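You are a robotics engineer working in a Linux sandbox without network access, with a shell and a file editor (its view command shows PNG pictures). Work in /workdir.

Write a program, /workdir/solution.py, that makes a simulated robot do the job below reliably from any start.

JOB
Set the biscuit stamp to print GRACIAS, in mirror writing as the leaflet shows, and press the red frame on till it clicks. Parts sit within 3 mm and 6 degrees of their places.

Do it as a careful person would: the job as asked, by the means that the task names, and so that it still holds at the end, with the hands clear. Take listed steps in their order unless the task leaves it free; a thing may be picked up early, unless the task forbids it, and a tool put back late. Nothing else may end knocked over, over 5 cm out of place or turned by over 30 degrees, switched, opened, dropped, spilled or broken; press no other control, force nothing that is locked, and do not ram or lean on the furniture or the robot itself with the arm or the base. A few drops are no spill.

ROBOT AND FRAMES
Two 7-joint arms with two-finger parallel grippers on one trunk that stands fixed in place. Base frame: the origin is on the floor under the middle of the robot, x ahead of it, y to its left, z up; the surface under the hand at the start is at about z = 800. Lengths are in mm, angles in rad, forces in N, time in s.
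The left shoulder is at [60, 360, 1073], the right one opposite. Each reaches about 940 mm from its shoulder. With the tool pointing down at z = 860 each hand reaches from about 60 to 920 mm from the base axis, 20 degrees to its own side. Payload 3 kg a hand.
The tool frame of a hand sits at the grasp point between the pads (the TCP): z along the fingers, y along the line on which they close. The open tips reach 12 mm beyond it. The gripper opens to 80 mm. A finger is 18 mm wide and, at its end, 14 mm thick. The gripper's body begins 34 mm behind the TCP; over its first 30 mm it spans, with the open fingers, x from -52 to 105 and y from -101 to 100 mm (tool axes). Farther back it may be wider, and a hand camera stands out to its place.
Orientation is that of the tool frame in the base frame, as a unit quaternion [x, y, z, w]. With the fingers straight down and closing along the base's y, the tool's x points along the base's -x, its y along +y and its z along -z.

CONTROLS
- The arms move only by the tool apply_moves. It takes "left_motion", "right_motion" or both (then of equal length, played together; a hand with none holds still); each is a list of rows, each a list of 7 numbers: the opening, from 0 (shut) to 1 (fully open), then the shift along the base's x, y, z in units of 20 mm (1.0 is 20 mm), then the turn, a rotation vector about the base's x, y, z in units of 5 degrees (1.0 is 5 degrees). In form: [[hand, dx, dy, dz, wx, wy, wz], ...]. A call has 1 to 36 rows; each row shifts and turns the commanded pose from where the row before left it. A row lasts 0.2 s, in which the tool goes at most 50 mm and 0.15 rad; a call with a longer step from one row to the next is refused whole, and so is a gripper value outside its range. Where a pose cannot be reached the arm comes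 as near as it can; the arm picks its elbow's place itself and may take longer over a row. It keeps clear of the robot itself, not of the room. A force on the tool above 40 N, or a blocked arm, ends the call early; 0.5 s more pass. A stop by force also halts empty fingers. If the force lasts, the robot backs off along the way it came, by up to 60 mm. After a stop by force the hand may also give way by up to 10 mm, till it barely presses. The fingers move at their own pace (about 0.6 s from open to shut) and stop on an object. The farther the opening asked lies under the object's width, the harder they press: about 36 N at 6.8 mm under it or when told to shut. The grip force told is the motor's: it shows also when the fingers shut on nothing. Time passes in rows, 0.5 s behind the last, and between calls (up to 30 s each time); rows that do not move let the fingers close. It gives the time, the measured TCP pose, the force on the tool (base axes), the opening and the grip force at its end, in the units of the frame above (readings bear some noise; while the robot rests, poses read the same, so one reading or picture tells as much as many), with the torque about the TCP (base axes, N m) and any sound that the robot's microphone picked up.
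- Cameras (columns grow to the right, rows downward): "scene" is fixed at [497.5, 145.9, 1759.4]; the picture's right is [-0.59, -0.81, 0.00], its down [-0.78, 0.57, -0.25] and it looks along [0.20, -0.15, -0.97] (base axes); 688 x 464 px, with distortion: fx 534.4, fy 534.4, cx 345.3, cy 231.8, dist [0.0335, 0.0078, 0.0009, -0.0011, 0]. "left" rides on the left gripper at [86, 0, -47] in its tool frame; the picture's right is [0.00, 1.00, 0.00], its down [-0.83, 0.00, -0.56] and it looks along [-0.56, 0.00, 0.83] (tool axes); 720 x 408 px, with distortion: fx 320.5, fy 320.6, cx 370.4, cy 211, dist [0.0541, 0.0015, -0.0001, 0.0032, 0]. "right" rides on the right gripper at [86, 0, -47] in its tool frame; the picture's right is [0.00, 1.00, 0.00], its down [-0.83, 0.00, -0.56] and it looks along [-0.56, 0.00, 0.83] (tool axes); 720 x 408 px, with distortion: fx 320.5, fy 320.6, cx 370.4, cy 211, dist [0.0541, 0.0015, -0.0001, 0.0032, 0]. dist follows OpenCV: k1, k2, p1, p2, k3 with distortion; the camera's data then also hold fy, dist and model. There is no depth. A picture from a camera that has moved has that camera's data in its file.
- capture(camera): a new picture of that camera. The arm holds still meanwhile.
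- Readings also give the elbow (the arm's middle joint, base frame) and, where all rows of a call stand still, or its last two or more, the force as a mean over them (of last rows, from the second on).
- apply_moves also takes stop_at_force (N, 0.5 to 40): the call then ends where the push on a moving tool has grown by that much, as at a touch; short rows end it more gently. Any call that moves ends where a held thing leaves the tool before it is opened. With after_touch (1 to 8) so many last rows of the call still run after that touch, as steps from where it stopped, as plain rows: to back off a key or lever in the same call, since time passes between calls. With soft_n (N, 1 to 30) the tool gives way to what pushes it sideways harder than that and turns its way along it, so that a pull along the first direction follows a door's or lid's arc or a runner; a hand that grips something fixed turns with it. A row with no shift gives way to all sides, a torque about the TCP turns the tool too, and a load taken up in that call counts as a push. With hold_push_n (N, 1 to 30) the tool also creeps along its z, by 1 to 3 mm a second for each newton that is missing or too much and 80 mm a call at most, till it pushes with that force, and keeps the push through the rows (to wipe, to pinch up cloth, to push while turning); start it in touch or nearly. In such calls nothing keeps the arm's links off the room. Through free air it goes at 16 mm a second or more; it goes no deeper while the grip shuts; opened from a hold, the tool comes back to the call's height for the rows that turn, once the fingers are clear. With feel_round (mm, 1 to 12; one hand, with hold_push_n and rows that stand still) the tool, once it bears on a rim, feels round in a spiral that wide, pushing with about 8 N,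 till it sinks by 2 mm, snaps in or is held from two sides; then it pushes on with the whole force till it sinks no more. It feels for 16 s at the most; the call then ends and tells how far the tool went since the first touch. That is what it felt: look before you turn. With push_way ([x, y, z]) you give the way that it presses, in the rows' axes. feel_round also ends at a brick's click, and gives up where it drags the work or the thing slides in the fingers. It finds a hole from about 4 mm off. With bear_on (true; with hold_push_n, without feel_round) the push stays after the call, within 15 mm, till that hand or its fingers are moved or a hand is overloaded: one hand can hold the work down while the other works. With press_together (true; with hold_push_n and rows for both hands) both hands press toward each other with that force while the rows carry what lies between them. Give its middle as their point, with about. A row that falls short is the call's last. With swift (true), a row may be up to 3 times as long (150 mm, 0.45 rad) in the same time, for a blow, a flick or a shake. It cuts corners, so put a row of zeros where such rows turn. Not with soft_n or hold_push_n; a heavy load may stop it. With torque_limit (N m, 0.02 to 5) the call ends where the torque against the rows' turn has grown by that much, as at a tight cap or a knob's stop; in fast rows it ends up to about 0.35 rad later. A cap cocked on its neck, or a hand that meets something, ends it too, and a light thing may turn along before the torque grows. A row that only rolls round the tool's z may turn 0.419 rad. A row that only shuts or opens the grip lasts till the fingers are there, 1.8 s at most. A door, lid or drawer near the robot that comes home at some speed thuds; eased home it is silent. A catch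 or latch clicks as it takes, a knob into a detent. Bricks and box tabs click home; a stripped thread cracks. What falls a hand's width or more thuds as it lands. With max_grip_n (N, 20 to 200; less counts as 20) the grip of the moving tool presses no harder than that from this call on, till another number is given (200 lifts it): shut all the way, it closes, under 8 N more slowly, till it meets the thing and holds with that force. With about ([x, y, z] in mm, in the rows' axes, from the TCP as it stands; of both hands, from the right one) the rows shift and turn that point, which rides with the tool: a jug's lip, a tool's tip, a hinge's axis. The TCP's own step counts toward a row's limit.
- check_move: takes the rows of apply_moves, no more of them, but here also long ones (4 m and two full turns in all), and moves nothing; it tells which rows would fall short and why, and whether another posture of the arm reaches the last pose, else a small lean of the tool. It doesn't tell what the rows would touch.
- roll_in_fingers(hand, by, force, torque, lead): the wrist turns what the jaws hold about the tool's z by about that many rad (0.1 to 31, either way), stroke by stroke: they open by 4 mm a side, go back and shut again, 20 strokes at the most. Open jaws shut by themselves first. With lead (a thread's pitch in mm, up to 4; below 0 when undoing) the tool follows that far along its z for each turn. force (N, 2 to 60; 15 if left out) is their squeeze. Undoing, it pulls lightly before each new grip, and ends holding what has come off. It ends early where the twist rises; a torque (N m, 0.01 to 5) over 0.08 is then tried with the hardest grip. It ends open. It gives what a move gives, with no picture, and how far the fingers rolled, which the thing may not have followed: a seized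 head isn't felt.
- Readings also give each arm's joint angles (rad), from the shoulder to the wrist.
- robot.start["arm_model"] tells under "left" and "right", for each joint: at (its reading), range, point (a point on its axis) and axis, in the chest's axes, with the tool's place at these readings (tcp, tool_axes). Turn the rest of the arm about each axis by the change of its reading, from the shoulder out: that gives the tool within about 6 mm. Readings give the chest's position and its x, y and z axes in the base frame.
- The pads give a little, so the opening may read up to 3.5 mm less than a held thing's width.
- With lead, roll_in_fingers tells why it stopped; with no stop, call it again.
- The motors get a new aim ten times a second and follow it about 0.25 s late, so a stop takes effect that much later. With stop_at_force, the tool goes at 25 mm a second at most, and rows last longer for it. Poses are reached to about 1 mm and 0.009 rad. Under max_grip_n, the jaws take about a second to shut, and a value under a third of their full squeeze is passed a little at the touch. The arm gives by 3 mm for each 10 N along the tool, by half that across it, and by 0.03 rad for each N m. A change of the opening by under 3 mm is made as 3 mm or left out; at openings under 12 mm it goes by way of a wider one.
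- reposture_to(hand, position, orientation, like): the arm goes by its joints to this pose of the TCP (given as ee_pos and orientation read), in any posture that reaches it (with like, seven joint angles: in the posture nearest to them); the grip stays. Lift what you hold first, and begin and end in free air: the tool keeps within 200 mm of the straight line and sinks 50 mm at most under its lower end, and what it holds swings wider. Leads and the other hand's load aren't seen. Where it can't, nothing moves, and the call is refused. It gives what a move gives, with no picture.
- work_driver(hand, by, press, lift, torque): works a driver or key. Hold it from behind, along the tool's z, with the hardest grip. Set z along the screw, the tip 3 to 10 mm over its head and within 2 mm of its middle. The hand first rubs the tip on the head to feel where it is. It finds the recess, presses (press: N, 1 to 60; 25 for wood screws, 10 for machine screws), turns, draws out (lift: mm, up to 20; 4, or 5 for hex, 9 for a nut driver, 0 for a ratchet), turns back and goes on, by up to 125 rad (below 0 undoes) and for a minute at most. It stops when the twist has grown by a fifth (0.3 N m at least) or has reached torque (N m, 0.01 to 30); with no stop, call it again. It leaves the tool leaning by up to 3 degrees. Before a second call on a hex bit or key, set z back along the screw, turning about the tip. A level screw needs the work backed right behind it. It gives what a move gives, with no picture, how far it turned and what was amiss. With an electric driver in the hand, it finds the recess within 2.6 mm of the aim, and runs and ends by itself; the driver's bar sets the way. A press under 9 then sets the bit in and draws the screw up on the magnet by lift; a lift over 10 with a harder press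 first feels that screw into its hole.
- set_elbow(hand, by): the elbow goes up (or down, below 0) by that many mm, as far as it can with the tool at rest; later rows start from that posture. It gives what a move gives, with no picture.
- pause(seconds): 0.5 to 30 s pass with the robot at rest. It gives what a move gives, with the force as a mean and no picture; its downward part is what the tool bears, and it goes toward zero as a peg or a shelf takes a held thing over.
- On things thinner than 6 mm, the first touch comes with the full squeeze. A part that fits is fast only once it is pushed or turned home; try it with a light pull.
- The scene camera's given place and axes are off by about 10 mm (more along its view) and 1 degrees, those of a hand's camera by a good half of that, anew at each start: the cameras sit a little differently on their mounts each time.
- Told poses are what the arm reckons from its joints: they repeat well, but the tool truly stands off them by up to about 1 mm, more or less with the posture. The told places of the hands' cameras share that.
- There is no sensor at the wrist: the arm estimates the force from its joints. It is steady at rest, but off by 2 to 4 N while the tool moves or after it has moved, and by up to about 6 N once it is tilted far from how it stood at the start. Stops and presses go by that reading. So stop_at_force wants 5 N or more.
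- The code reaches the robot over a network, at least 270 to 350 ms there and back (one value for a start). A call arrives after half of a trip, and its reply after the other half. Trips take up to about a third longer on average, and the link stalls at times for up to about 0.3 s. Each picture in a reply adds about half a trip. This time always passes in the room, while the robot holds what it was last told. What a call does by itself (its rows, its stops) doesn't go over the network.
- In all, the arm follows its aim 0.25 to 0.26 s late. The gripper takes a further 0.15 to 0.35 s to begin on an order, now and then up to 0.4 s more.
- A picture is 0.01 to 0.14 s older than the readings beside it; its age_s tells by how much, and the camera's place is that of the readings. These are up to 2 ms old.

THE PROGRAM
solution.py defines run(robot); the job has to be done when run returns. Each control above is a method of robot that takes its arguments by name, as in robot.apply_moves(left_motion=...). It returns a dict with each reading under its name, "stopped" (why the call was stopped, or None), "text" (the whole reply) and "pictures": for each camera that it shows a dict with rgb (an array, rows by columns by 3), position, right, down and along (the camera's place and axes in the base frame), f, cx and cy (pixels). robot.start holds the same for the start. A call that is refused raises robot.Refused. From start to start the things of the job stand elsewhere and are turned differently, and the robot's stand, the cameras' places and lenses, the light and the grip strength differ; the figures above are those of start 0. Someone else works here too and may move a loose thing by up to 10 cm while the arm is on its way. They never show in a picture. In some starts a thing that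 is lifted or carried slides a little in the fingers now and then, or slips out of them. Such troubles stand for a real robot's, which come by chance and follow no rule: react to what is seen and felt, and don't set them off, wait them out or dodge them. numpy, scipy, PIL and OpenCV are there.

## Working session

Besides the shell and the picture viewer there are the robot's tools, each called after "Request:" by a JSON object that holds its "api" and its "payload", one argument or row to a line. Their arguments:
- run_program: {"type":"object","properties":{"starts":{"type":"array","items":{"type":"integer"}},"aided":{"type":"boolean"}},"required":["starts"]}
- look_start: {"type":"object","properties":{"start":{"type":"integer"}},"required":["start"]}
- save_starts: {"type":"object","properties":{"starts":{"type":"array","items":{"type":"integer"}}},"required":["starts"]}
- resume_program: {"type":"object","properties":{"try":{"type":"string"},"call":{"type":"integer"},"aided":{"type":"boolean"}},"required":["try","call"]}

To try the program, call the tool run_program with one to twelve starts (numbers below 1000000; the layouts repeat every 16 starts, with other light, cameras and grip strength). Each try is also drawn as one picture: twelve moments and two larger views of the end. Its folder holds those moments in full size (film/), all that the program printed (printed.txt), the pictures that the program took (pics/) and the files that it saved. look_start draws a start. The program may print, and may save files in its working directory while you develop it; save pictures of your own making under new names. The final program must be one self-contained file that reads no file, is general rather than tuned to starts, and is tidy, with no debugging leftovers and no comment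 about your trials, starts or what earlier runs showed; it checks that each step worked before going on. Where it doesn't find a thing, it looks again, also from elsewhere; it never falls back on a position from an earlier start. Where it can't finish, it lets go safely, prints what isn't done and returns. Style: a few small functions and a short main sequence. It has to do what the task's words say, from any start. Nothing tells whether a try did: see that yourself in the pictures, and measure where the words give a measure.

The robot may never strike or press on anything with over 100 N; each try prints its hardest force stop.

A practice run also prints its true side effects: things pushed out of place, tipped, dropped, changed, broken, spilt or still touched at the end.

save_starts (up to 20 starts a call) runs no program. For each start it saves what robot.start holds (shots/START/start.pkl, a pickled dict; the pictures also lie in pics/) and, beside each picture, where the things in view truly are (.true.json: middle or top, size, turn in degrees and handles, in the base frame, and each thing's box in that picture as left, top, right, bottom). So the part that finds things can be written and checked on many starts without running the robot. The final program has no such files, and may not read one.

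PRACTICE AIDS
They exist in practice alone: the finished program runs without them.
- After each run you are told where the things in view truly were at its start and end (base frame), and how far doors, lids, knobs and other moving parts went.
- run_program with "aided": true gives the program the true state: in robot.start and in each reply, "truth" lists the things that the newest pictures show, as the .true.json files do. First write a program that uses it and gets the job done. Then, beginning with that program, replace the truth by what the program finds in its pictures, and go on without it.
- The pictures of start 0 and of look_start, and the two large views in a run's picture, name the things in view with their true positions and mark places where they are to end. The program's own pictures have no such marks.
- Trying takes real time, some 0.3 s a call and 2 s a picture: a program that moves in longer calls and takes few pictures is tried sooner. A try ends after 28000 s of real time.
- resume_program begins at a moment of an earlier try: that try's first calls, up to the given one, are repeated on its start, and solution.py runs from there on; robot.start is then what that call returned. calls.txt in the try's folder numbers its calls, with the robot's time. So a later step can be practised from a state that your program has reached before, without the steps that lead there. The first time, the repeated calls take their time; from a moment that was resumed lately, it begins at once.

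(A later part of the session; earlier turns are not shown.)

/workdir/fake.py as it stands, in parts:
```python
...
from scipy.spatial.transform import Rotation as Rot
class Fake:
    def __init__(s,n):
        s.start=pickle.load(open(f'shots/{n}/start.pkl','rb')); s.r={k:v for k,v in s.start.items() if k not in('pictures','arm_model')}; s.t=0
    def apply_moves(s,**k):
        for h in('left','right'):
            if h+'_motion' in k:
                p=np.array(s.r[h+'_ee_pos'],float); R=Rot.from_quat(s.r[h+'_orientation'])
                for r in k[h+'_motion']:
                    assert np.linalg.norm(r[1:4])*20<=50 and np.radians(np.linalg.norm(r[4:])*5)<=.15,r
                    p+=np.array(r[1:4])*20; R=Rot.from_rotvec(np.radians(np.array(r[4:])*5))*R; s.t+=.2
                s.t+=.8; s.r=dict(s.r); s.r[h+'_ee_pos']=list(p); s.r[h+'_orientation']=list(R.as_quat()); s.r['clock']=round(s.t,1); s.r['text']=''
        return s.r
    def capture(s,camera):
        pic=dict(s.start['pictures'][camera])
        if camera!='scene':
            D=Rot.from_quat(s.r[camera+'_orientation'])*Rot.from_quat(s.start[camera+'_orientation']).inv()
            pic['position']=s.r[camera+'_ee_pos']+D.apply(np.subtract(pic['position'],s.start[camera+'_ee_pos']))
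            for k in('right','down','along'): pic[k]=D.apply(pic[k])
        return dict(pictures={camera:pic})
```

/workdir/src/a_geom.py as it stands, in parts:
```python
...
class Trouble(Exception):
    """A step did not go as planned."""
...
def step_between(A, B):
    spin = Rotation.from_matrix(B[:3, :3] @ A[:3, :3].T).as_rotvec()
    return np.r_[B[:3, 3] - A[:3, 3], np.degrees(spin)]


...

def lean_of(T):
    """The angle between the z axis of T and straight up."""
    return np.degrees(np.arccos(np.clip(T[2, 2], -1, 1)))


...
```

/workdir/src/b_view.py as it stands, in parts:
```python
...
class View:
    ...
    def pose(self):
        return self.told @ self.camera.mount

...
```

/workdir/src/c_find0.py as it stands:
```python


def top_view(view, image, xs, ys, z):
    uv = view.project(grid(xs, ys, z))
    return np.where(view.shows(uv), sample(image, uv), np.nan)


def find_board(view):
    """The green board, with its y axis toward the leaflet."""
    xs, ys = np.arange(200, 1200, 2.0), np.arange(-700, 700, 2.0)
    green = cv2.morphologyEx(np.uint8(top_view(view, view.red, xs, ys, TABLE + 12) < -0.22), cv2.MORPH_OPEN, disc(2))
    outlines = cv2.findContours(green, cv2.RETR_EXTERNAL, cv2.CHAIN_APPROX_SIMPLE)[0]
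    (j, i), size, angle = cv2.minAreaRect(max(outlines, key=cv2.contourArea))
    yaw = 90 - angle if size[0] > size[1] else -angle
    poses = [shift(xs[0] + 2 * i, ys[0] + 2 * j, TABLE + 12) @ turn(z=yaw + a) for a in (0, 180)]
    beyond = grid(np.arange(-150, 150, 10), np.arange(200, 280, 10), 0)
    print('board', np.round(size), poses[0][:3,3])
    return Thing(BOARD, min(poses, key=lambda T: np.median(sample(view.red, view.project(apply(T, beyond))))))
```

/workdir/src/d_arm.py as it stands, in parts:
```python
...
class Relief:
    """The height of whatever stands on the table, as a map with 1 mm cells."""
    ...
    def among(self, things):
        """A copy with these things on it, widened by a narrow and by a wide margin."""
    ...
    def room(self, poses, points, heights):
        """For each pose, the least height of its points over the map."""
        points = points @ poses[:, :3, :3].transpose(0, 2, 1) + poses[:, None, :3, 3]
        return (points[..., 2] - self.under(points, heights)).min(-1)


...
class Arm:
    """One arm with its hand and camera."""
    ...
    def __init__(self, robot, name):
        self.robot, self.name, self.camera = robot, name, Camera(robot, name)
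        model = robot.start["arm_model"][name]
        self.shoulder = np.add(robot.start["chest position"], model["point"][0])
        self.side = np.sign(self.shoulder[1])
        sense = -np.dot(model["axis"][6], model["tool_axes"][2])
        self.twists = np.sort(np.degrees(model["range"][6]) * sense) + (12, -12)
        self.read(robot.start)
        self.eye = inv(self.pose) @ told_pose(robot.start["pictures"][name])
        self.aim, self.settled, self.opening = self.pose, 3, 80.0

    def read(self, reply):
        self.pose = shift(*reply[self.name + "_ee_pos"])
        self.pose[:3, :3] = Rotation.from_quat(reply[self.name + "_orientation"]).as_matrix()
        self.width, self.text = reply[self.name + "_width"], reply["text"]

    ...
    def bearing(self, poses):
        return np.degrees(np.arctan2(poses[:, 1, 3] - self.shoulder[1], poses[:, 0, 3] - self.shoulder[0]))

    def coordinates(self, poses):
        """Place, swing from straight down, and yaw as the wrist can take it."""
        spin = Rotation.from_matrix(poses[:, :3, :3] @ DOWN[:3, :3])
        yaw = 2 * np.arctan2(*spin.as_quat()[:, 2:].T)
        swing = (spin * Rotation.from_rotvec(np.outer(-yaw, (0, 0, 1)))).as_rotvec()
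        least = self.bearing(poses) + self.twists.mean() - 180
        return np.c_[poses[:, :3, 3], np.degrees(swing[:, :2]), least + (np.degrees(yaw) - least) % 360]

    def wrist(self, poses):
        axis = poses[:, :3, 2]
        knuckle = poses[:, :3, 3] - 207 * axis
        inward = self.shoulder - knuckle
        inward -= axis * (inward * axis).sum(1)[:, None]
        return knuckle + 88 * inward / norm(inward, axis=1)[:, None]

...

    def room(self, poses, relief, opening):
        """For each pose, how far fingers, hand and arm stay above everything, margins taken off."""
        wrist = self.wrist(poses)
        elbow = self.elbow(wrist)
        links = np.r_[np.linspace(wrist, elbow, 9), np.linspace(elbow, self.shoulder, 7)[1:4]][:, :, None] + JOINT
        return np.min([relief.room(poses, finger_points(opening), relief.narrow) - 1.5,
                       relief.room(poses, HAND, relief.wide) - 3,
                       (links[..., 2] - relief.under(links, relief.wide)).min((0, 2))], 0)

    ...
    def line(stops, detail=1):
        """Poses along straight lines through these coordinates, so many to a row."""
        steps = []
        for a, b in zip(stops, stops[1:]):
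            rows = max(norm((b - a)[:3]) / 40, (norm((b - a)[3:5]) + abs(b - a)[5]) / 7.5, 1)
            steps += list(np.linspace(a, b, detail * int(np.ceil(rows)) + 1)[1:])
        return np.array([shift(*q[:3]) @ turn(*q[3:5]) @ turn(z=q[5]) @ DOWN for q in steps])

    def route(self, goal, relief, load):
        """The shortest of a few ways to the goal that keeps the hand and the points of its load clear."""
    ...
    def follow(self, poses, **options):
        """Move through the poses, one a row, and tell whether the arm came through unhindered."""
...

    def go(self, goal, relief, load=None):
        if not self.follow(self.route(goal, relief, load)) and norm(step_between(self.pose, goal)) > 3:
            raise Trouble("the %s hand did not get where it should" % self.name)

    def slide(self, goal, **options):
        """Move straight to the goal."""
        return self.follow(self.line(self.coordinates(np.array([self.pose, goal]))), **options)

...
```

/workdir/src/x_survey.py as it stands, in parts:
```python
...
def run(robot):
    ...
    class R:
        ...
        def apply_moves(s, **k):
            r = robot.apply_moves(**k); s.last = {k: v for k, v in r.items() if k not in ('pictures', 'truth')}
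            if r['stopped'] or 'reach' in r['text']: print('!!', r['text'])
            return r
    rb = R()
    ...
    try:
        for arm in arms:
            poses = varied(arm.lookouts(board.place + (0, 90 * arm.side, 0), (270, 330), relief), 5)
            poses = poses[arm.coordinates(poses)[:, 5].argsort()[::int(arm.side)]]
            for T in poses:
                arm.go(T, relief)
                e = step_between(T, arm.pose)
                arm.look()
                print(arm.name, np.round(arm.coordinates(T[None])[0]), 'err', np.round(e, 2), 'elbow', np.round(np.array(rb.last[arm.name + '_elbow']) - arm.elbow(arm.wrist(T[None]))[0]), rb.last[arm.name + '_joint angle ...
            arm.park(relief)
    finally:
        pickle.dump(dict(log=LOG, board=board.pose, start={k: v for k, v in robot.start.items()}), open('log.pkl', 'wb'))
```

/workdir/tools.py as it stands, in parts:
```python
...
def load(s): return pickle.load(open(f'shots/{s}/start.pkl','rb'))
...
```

Request:
{"api": "run_program", "payload": {
  "starts": [4]
}}

```text
start 4: the program ran to its end; ended at 53 s after 26 calls; force stops 0; side effects: none; picture: runs/010_start4/film.png
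truly, at the start (base frame, mm): stamp block middle [720.0, -20.0, 831.0], turned -90.0 degrees; letter g tile middle [728.0, -238.0, 824.0], turned -176.0 degrees; letter r tile middle [763.0, 113.0, 824.0], turned 95.0 degrees; letter a tile middle [576.0, -122.0, 824.0], turned -36.0 degrees; letter c tile middle [656.0, 58.0, 824.0], turned 60.0 degrees; letter i tile middle [779.0, -253.0, 818.0], turned 27.0 degrees; letter a tile middle [758.0, 168.0, 824.0], turned 13.0 degrees; letter s tile middle [602.0, -309.0, 812.0], turned 27.0 degrees; stamp frame middle [563.0, -30.0, 822.0], turned 29.0 degrees; wooden biscuit press middle [565.0, 455.0, 843.0], turned 90.0 degrees; letter u tile middle [635.0, 170.0, 824.0], turned -87.0 degrees; letter p tile middle [640.0, -210.0, 824.0], turned 92.0 degrees; dough ball middle [697.0, -305.0, 820.0]; letter e tile middle [720.0, 115.0, 824.0], turned -91.0 degrees; white thread middle [614.0, -408.0, 801.0]; small green board middle [660.0, -20.0, 806.0], turned -90.0 degrees
truly, at the end (base frame, mm): stamp block middle [720.0, -20.0, 831.0], turned -90.0 degrees; letter g tile middle [728.0, -238.0, 824.0], turned -176.0 degrees; letter r tile middle [763.0, 113.0, 824.0], turned 95.0 degrees; letter a tile middle [576.0, -122.0, 824.0], turned -36.0 degrees; letter c tile middle [656.0, 58.0, 824.0], turned 60.0 degrees; letter i tile middle [779.0, -253.0, 818.0], turned 27.0 degrees; letter a tile middle [758.0, 168.0, 824.0], turned 13.0 degrees; letter s tile middle [602.0, -309.0, 812.0], turned 27.0 degrees; stamp frame middle [563.0, -30.0, 822.0], turned 29.0 degrees; letter e tile middle [720.0, 115.0, 824.0], turned -91.0 degrees; letter u tile middle [635.0, 170.0, 824.0], turned -87.0 degrees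; small green board middle [660.0, -20.0, 806.0], turned -90.0 degrees; stamp leaflet middle [925.0, -10.0, 933.0], turned -90.0 degrees; letter p tile middle [640.0, -210.0, 824.0], turned 92.0 degrees; weighing scale middle [838.0, 400.0, 858.0], turned 90.0 degrees; dough ball middle [697.0, -305.0, 820.0]
.1 -0.2  0.1 -0.2] ['left hand out of reach, approached as far as the arm can: row 1']
  then 17.8 [ 2.39 -0.41 -2.01  2.27  0.2   0.17 -3.61] [ 28.  93. -16.] [ 0.  -0.1 -0.2 -0.2  0.1 -0.1] []
at 22.6 [ 2.83 -0.7  -2.2   1.58 -0.68  1.15 -1.84] [ 50. 101. -29.] [-0.3 -0.2  0.  -0.1 -0.1 -0.1] []
  elbow 23.8 [ 2.83 -0.7  -2.2   1.58 -0.68  1.15 -1.84] [ 50. 101. -29.] [-0.3 -0.3  0.  -0.1 -0.1 -0.1] ['left hand out of reach, approached as far as the arm can: row 1']
  then 24.9 [ 2.83 -0.7  -2.2   1.58 -0.68  1.15 -1.84] [ 50. 101. -29.] [-0.3 -0.3  0.  -0.1 -0.1 -0.1] []
at 29.2 [ 2.86 -1.25 -1.6   1.34 -1.38  1.85 -0.52] [ 104.  131. -118.] [ 15.7  31.2   0.  -11.2  11.9 -42.1] []
  elbow 30.4 [ 2.86 -1.25 -1.6   1.34 -1.38  1.85 -0.52] [ 104.  131. -118.] [ 15.7  31.1   0.  -11.2  11.9 -42.1] ['left hand out of reach, approached as far as the arm can: row 1']
  then 31.4 [ 2.86 -1.25 -1.6   1.34 -1.38  1.85 -0.52] [ 104.  131. -118.] [ 15.7  31.1   0.  -11.2  11.9 -42.1] []
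at 38.7 [ 1.73 -1.34 -1.54  2.38 -1.03  1.26  1.92] [  39.  297. -237.] [-0.7 -0.1  0.4 -0.1 -0.2 -0.1] []
  elbow 40.8 [ 1.72 -0.51 -1.61  2.46 -0.19  0.8   1.33] [ 15. 149. -37.] [-0.6 -0.1  0.2 -0.1 -0.1 -0.2] []
  then 41.9 [ 1.72 -0.51 -1.61  2.46 -0.2   0.8   1.33] [ 14. 149. -36.] [-0.5  0.4  0.  -0.1 -0.1 -0.2] []
at 50.1 [ 2.86 -1.12 -1.87  1.34 -1.26  1.7  -1.15] [ 76. 128. -81.] [ 1.1  0.1  0.  -0.1  0.1 -0. ] []
  elbow 51.3 [ 2.86 -1.12 -1.87  1.34 -1.26  1.7  -1.15] [ 76. 128. -81.] [ 1.1  0.1 -0.1 -0.1  0.1 -0. ] ['left hand out of reach, approached as far as the arm can: row 1']
  then 52.4 [ 2.86 -1.12 -1.87  1.34 -1.26  1.7  -1.15] [ 76. 128. -81.] [ 1.1  0.1 -0.1 -0.1  0.1 -0. ] []
{'stopped': None, 'text': 'left hand would fall short: row 3 (row 3: joint 1 at its end (1 is at the shoulder); short by 1.0 mm and 0.052 rad; another posture of the arm reaches the last pose)', 'left hand would fall short': 'row 3 (row 3: joint 1 at its end (1 is at the shoulder); short by 1.0 mm and 0.052 rad; another posture of the arm reaches the last pose)', 'pictures': {}}
{'stopped': None, 'text': 'left hand would fall short: row 1, 2, 3, 4, 5, 6 (row 1: joint 1 at its end (1 is at the shoulder); short by 28.0 mm and 0.052 rad; no clear posture reaches the last pose from here)', 'left hand would fall short': 'row 1, 2, 3, 4, 5, 6 (row 1: joint 1 at its end (1 is at the shoulder); short by 28.0 mm and 0.052 rad; no clear posture reaches the last pose from here)', 'pictures': {}}
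```

```bash
cd /workdir && head -8 runs/010_start4/printed.txt
```

```text
at 4.7 [ 0.16 -0.58 -0.39  2.39 -0.22  1.31 -1.68] [-70.  59.  49.] [ 0.5  0.  -0.4  0.   0.2  0.2] []
  elbow 6.2 [-0.02 -0.55 -0.24  2.39 -0.13  1.29 -1.76] [-64.  28.  54.] [ 0.4  0.  -0.3  0.   0.2  0.2] ['left hand out of reach, approached as far as the arm can: row 1']
  then 7.2 [-0.02 -0.55 -0.24  2.39 -0.13  1.29 -1.76] [-64.  28.  54.] [ 0.4  0.1 -0.4  0.   0.2  0.2] []
at 14.6 [ 2.2  -0.68 -1.89  2.23 -0.72  0.24 -2.93] [ 53. 170. -63.] [ 0.  -0.2  0.  -0.2  0.1 -0.1] []
  elbow 16.6 [ 2.39 -0.41 -2.01  2.27  0.2   0.17 -3.62] [ 28.  93. -16.] [-0.1 -0.6  0.1 -0.2  0.1 -0.2] ['left hand out of reach, approached as far as the arm can: row 1']
  then 17.8 [ 2.39 -0.41 -2.01  2.27  0.2   0.17 -3.61] [ 28.  93. -16.] [ 0.  -0.1 -0.2 -0.2  0.1 -0.1] []
at 22.6 [ 2.83 -0.7  -2.2   1.58 -0.68  1.15 -1.84] [ 50. 101. -29.] [-0.3 -0.2  0.  -0.1 -0.1 -0.1] []
  elbow 23.8 [ 2.83 -0.7  -2.2   1.58 -0.68  1.15 -1.84] [ 50. 101. -29.] [-0.3 -0.3  0.  -0.1 -0.1 -0.1] ['left hand out of reach, approached as far as the arm can: row 1']
```

```bash
cd /workdir && python3 - <<'EOF'
p='/workdir/src/d_arm.py'; s=open(p).read()
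a=s.index("    def wrist(self, poses):"); b=s.index("    def room(self, poses, relief, opening):")
s=s[:a]+'''    def posture(self, poses):
        """For each pose, wrist, elbow and forearm axis with the elbow on top."""
        axis = poses[:, :3, 2]
        knuckle = poses[:, :3, 3] - 207 * axis
        forearm = knuckle - self.shoulder
        for _ in range(4):
            wrist = knuckle - 88 * unit(forearm - axis * dot(forearm, axis))
            span, out = norm(wrist - self.shoulder, axis=1)[:, None], unit(wrist - self.shoulder)
            up = unit((0, 0, 1) - out * out[:, 2:])
            run = (span ** 2 + self.UPPER ** 2 - self.FORE ** 2) / (2 * span)
            rise = np.sqrt(np.maximum(self.UPPER ** 2 - run ** 2, 0))
            slope = np.arctan2(rise, span - run) + 0.21
            forearm = out * np.cos(slope) - up * np.sin(slope)
        return wrist, self.shoulder + out * run + up * rise, forearm

    def slack(self, poses):
        """For each pose, what is left to the arm's nearest limit, in mm or degrees."""
        wrist, _, forearm = self.posture(poses)
        span = norm(wrist - self.shoulder, axis=1)
        bend = np.degrees(np.arccos(dot(forearm, poses[:, :3, 2])[:, 0]))
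        twist = np.degrees(np.arctan2(dot(forearm, poses[:, :3, 1]), -dot(forearm, poses[:, :3, 0])))[:, 0]
        twist = (-twist - self.twists.mean() + 180) % 360 + self.twists.mean() - 180
        plain = self.coordinates(poses)[:, 5] - self.bearing(poses)
        return np.min([self.REACH - span, span - 260, bend - 24, 50 - abs(twist - plain),
                       twist - self.twists[0], self.twists[1] - twist], 0)

'''+s[b:]
s=s.replace('''        wrist = self.wrist(poses)
        elbow = self.elbow(wrist)
''','''        wrist, elbow, _ = self.posture(poses)
''')
open(p,'w').write(s)
p='/workdir/src/a_geom.py'; s=open(p).read()
s=s.replace('''def lean_of(T):''','''def dot(a, b):
    return (a * b).sum(-1, keepdims=True)


def unit(a):
    return a / norm(a, axis=-1, keepdims=True)


def lean_of(T):''')
open(p,'w').write(s)
EOF
cat src/a_geom.py src/b_view.py src/c_find0.py src/d_arm.py > /tmp/S.py
python3 - <<'EOF'
import sys; sys.path[:0]=['/tmp','/workdir']
import S,pickle,numpy as np,fake,os
os.chdir('/workdir')
np.set_printoptions(suppress=True,precision=2,linewidth=200)
D=pickle.load(open('runs/009_start0/log.pkl','rb'))
arms={n:S.Arm(fake.Fake(0),n) for n in('left','right')}
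for l in D['log'][1:]:
    a=arms[l['cam']]; a.read(l['r']); P=a.pose[None]
    w,e,f=a.posture(P)
    tw=-np.degrees(np.arctan2(S.dot(f,P[:,:3,1]),-S.dot(f,P[:,:3,0])))[0]
    print(l['cam'],a.twists,np.degrees(l['r'][l['cam']+'_joint angles']),'bend',np.degrees(np.arccos(S.dot(f,P[:,:3,2])))[0],'twist',tw,'plain',a.coordinates(P)[:,5]-a.bearing(P),a.slack(P),e[0]-l['r'][l['cam']+'_elbow'])
EOF
```

```text
left [-197.  107.] [  38.9    15.58  -11.52  121.12  -50.08   13.52 -135.28] bend [16.34] twist [-138.21] plain [-180.14] [-7.66] [10.9  13.52 -2.07]
left [-197.  107.] [  17.3    43.89   -0.8    66.58    9.8    74.43 -121.18] bend [74.34] twist [-120.93] plain [-115.91] [27.69] [0.39 1.55 0.83]
left [-197.  107.] [ 50.02  42.97 -23.09  68.81  -3.72  86.52 -13.58] bend [88.3] twist [-6.51] plain [-15.11] [30.89] [22.27 32.66  5.13]
left [-197.  107.] [ 52.31  -0.17 -26.53 133.33  17.02  32.6   12.38] bend [32.79] twist [12.36] plain [26.79] [8.79] [ 0.5  -0.25  0.09]
left [-197.  107.] [ 26.87  52.08 -24.01  54.09  45.72  98.72  51.28] bend [93.51] twist [56.72] plain [67.88] [6.9] [ 5.94 30.57  6.47]
right [-107.  197.] [ 27.39  41.71   6.47  68.93 -32.31  90.3  -51.11] bend [89.04] twist [52.76] plain [66.45] [33.19] [-6.16  9.2   1.33]
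right [-107.  197.] [ 17.02  -5.21   3.5  139.4  -17.02  31.51 -11.12] bend [31.77] twist [10.79] plain [25.62] [7.77] [ 0.89 -1.28  0.05]
right [-107.  197.] [10.71 33.4   0.52 80.9  17.99 83.42  6.19] bend [83.69] twist [-5.99] plain [-16.23] [39.76] [ 0.42  0.86 -0.83]
right [-107.  197.] [ 42.4   39.08 -17.82  77.01   2.81  69.9  117.  ] bend [70.47] twist [-123.04] plain [-117.55] [-16.04] [ 16.63 -29.02   3.62]
right [-107.  197.] [ 83.48  31.51 -71.79 123.01  87.38  37.47 118.37] bend [14.69] twist [-140.33] plain [178.72] [-22.67] [  40.52 -126.13   34.76]
```

```bash
cd /workdir && sed -i 's/+ (12, -12)/+ (16, -16)/' src/d_arm.py && cat > src/x_elbow.py <<'EOF'


def run(robot):
    empty = Relief().among([])
    arm = Arm(robot, 'left')
    def show(tag, r):
        arm.read(r)
        print(tag, r['clock'], np.round(r['left_joint angles'], 2), np.round(step_between(T, arm.pose), 1), [l for l in r['text'].split('\n') if not l.startswith(('left_', 'right_', 'chest', 'clock')) and 'allow' not in l])
    for qs in ([[430, 480, 1150, 0, 0, -90], [641, 131, 989, -30, -22, -210], [697, 90, 995, 2, -4, -150], [620, 480, 1130, 0, 0, -90]], [[656, 20, 994, 25, 4, -45], [500, 250, 930, -20, 10, 60], [700, 100, 950, 20, 0, -120]], [[500, 100, 950, 0, 0, -160], [700, 0, 950, 0, 0, 20]]):
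        for q in qs:
            T = arm.line([np.array(q, float)] * 2)[0]
            arm.slide(T)
        r = robot.apply_moves(left_motion=[[1, 0, 0, 0, 0, 0, 0]])
        show('at', r)
        az = np.radians(arm.bearing(T[None])[0])
        try:
            show('  repost', robot.reposture_to(hand='left', position=list(T[:3, 3]), orientation=list(Rotation.from_matrix(T[:3, :3]).as_quat()), like=[-az, 0.2, 0, 1.8, 0, 1.3, np.radians(q[5]) - az]))
        except robot.Refused as e:
            print('  refused', e)
        arm.aim = T
        show('  then', robot.apply_moves(left_motion=[[1, 0, 0, 0, 0, 0, 0]]))
EOF
cat src/a_geom.py src/b_view.py src/c_find0.py src/d_arm.py src/x_elbow.py > solution.py
```

```text
(no output)
```

Request:
{"api": "run_program", "payload": {
  "starts": [4]
}}

```text
start 4: the program ran to its end; ended at 56 s after 18 calls; force stops 0; side effects: none; picture: runs/011_start4/film.png
truly, at the start (base frame, mm): stamp block middle [720.0, -20.0, 831.0], turned -90.0 degrees; letter g tile middle [728.0, -238.0, 824.0], turned -176.0 degrees; letter r tile middle [763.0, 113.0, 824.0], turned 95.0 degrees; letter a tile middle [576.0, -122.0, 824.0], turned -36.0 degrees; letter c tile middle [656.0, 58.0, 824.0], turned 60.0 degrees; letter i tile middle [779.0, -253.0, 818.0], turned 27.0 degrees; letter a tile middle [758.0, 168.0, 824.0], turned 13.0 degrees; letter s tile middle [602.0, -309.0, 812.0], turned 27.0 degrees; stamp frame middle [563.0, -30.0, 822.0], turned 29.0 degrees; wooden biscuit press middle [565.0, 455.0, 843.0], turned 90.0 degrees; letter u tile middle [635.0, 170.0, 824.0], turned -87.0 degrees; letter p tile middle [640.0, -210.0, 824.0], turned 92.0 degrees; dough ball middle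 [697.0, -305.0, 820.0]; letter e tile middle [720.0, 115.0, 824.0], turned -91.0 degrees; white thread middle [614.0, -408.0, 801.0]; small green board middle [660.0, -20.0, 806.0], turned -90.0 degrees
truly, at the end (base frame, mm): stamp block middle [720.0, -20.0, 831.0], turned -90.0 degrees; letter g tile middle [728.0, -238.0, 824.0], turned -176.0 degrees; letter r tile middle [763.0, 113.0, 824.0], turned 95.0 degrees; letter a tile middle [576.0, -122.0, 824.0], turned -36.0 degrees; letter c tile middle [656.0, 58.0, 824.0], turned 60.0 degrees; letter i tile middle [779.0, -253.0, 818.0], turned 27.0 degrees; letter a tile middle [758.0, 168.0, 824.0], turned 13.0 degrees; letter s tile middle [602.0, -309.0, 812.0], turned 27.0 degrees; stamp frame middle [563.0, -30.0, 822.0], turned 29.0 degrees; small green board middle [660.0, -20.0, 806.0], turned -90.0 degrees; letter e tile middle [720.0, 115.0, 824.0], turned -91.0 degrees; letter u tile middle [635.0, 170.0, 824.0], turned -87.0 degrees; stamp leaflet middle [925.0, -10.0, 933.0], turned -90.0 degrees; letter p tile middle [640.0, -210.0, 824.0], turned 92.0 degrees; dough ball middle [697.0, -305.0, 820.0]; dough block middle [876.0, -308.0, 811.0]
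at 17.8 [ 1.57 -0.28 -1.66  1.86 -0.3   1.28 -1.57] [-0.3 -0.6  0.   0.1  0.2  0.2] []
  repost 21.9 [-0.23  0.04  0.02  1.86  0.    1.24 -1.78] [ 0.   1.   0.5 -0.1  0.1  0.2] []
  then 23.0 [-0.23  0.04  0.02  1.86  0.    1.24 -1.78] [ 0.1  0.4  0.3 -0.1  0.1  0.2] []
at 40.2 [ 0.24  0.68  0.3   1.4  -0.51  1.31 -1.4 ] [-0.3  0.   0.1  0.1  0.3  0.2] []
  repost 41.8 [ 0.46  0.66  0.    1.41 -0.33  1.25 -1.5 ] [-0.2 -0.4  0.3 -0.1  0.2  0.1] []
  then 42.9 [ 0.46  0.66  0.    1.41 -0.33  1.25 -1.5 ] [-0.3 -0.2  0.   0.1  0.2  0.1] []
at 52.9 [ 0.64  0.71 -0.18  1.34  0.13  1.1   0.79] [-0.1 -0.2  0.   0.1  0.1  0. ] []
  repost 54.3 [ 0.53  0.7  -0.03  1.34  0.02  1.1   0.85] [-0.2  0.5 -0.2  0.1  0.1  0. ] []
  then 55.3 [ 0.53  0.7  -0.03  1.34  0.02  1.1   0.85] [-0.3  0.4 -0.3  0.1  0.1  0. ] []
```

```bash
cd /workdir && python3 - <<'EOF'
p='/workdir/src/d_arm.py'; s=open(p).read()
s=s.replace('''        sense = -np.dot(model["axis"][6], model["tool_axes"][2])
        self.twists = np.sort(np.degrees(model["range"][6]) * sense) + (16, -16)''','''        self.sense = np.sign([model["axis"][0][2], -np.dot(model["axis"][6], model["tool_axes"][2])])
        self.twists = np.sort(np.degrees(model["range"][6]) * self.sense[1]) + (16, -16)''')
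s=s.replace('''        self.width, self.text = reply[self.name + "_width"], reply["text"]''','''        self.width, self.joints, self.text = reply[self.name + "_width"], reply[self.name + "_joint angles"], reply["text"]''')
a=s.index("    def go(self"); b=s.index("    def slide(")
s=s[:a]+'''    def unwind(self, relief):
        """Bring an elbow that has strayed back on top, where there is room for it."""
        stray, here = abs(self.joints[2]), self.pose[None]
        if stray < 0.35 or self.room(here, relief, self.width)[0] < 20 + 40 * stray ** 2:
            return
        bearing = self.bearing(here)[0]
        first, last = np.radians([bearing, self.coordinates(here)[0, 5] - bearing]) * self.sense
        try:
            self.read(self.robot.reposture_to(
                hand=self.name, position=self.pose[:3, 3].tolist(), like=[first, 0.3, 0, self.joints[3], 0, 1.3, last],
                orientation=Rotation.from_matrix(self.pose[:3, :3]).as_quat().tolist()))
            self.aim, self.settled = self.pose, 0
        except self.robot.Refused:
            pass

    def go(self, goal, relief, load=None):
        """Move to the goal through free air."""
        for _ in range(2):
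            self.follow(self.route(goal, relief, load))
            self.unwind(relief)
            if norm(step_between(self.pose, goal)) < 4:
                return
        raise Trouble("the %s hand did not get where it should" % self.name)

'''+s[b:]
open(p,'w').write(s)
p='/workdir/src/x_survey.py'; s=open(p).read()
s=s.replace("""            if r['stopped'] or 'reach' in r['text']: print('!!', r['text'])
            return r""","""            if r['stopped'] or 'reach' in r['text']: print('!!', [l for l in r['text'].split('\\n') if 'reach' in l], r['stopped'])
            return r
        Refused = robot.Refused
        def reposture_to(s, **k):
            print('rp', s.last[k['hand'] + '_joint angles'][2], end=' ')
            return robot.reposture_to(**k)""")
import re
s='\n'.join(l for l in s.split('\n') if 'print(arm.name' not in l)
open(p,'w').write(s)
EOF
sed -i "/print('board'/d" src/c_find0.py
cat src/a_geom.py src/b_view.py src/c_find0.py src/d_arm.py src/x_survey.py > solution.py
sed -i 's/^class Fake:/class Fake:\n    class Refused(Exception): pass/' fake.py
python3 -c "
import solution as S, fake, os
for n in range(16):
    S.run(fake.Fake(n))
os.remove('log.pkl')
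"
```

```text
(no output)
```

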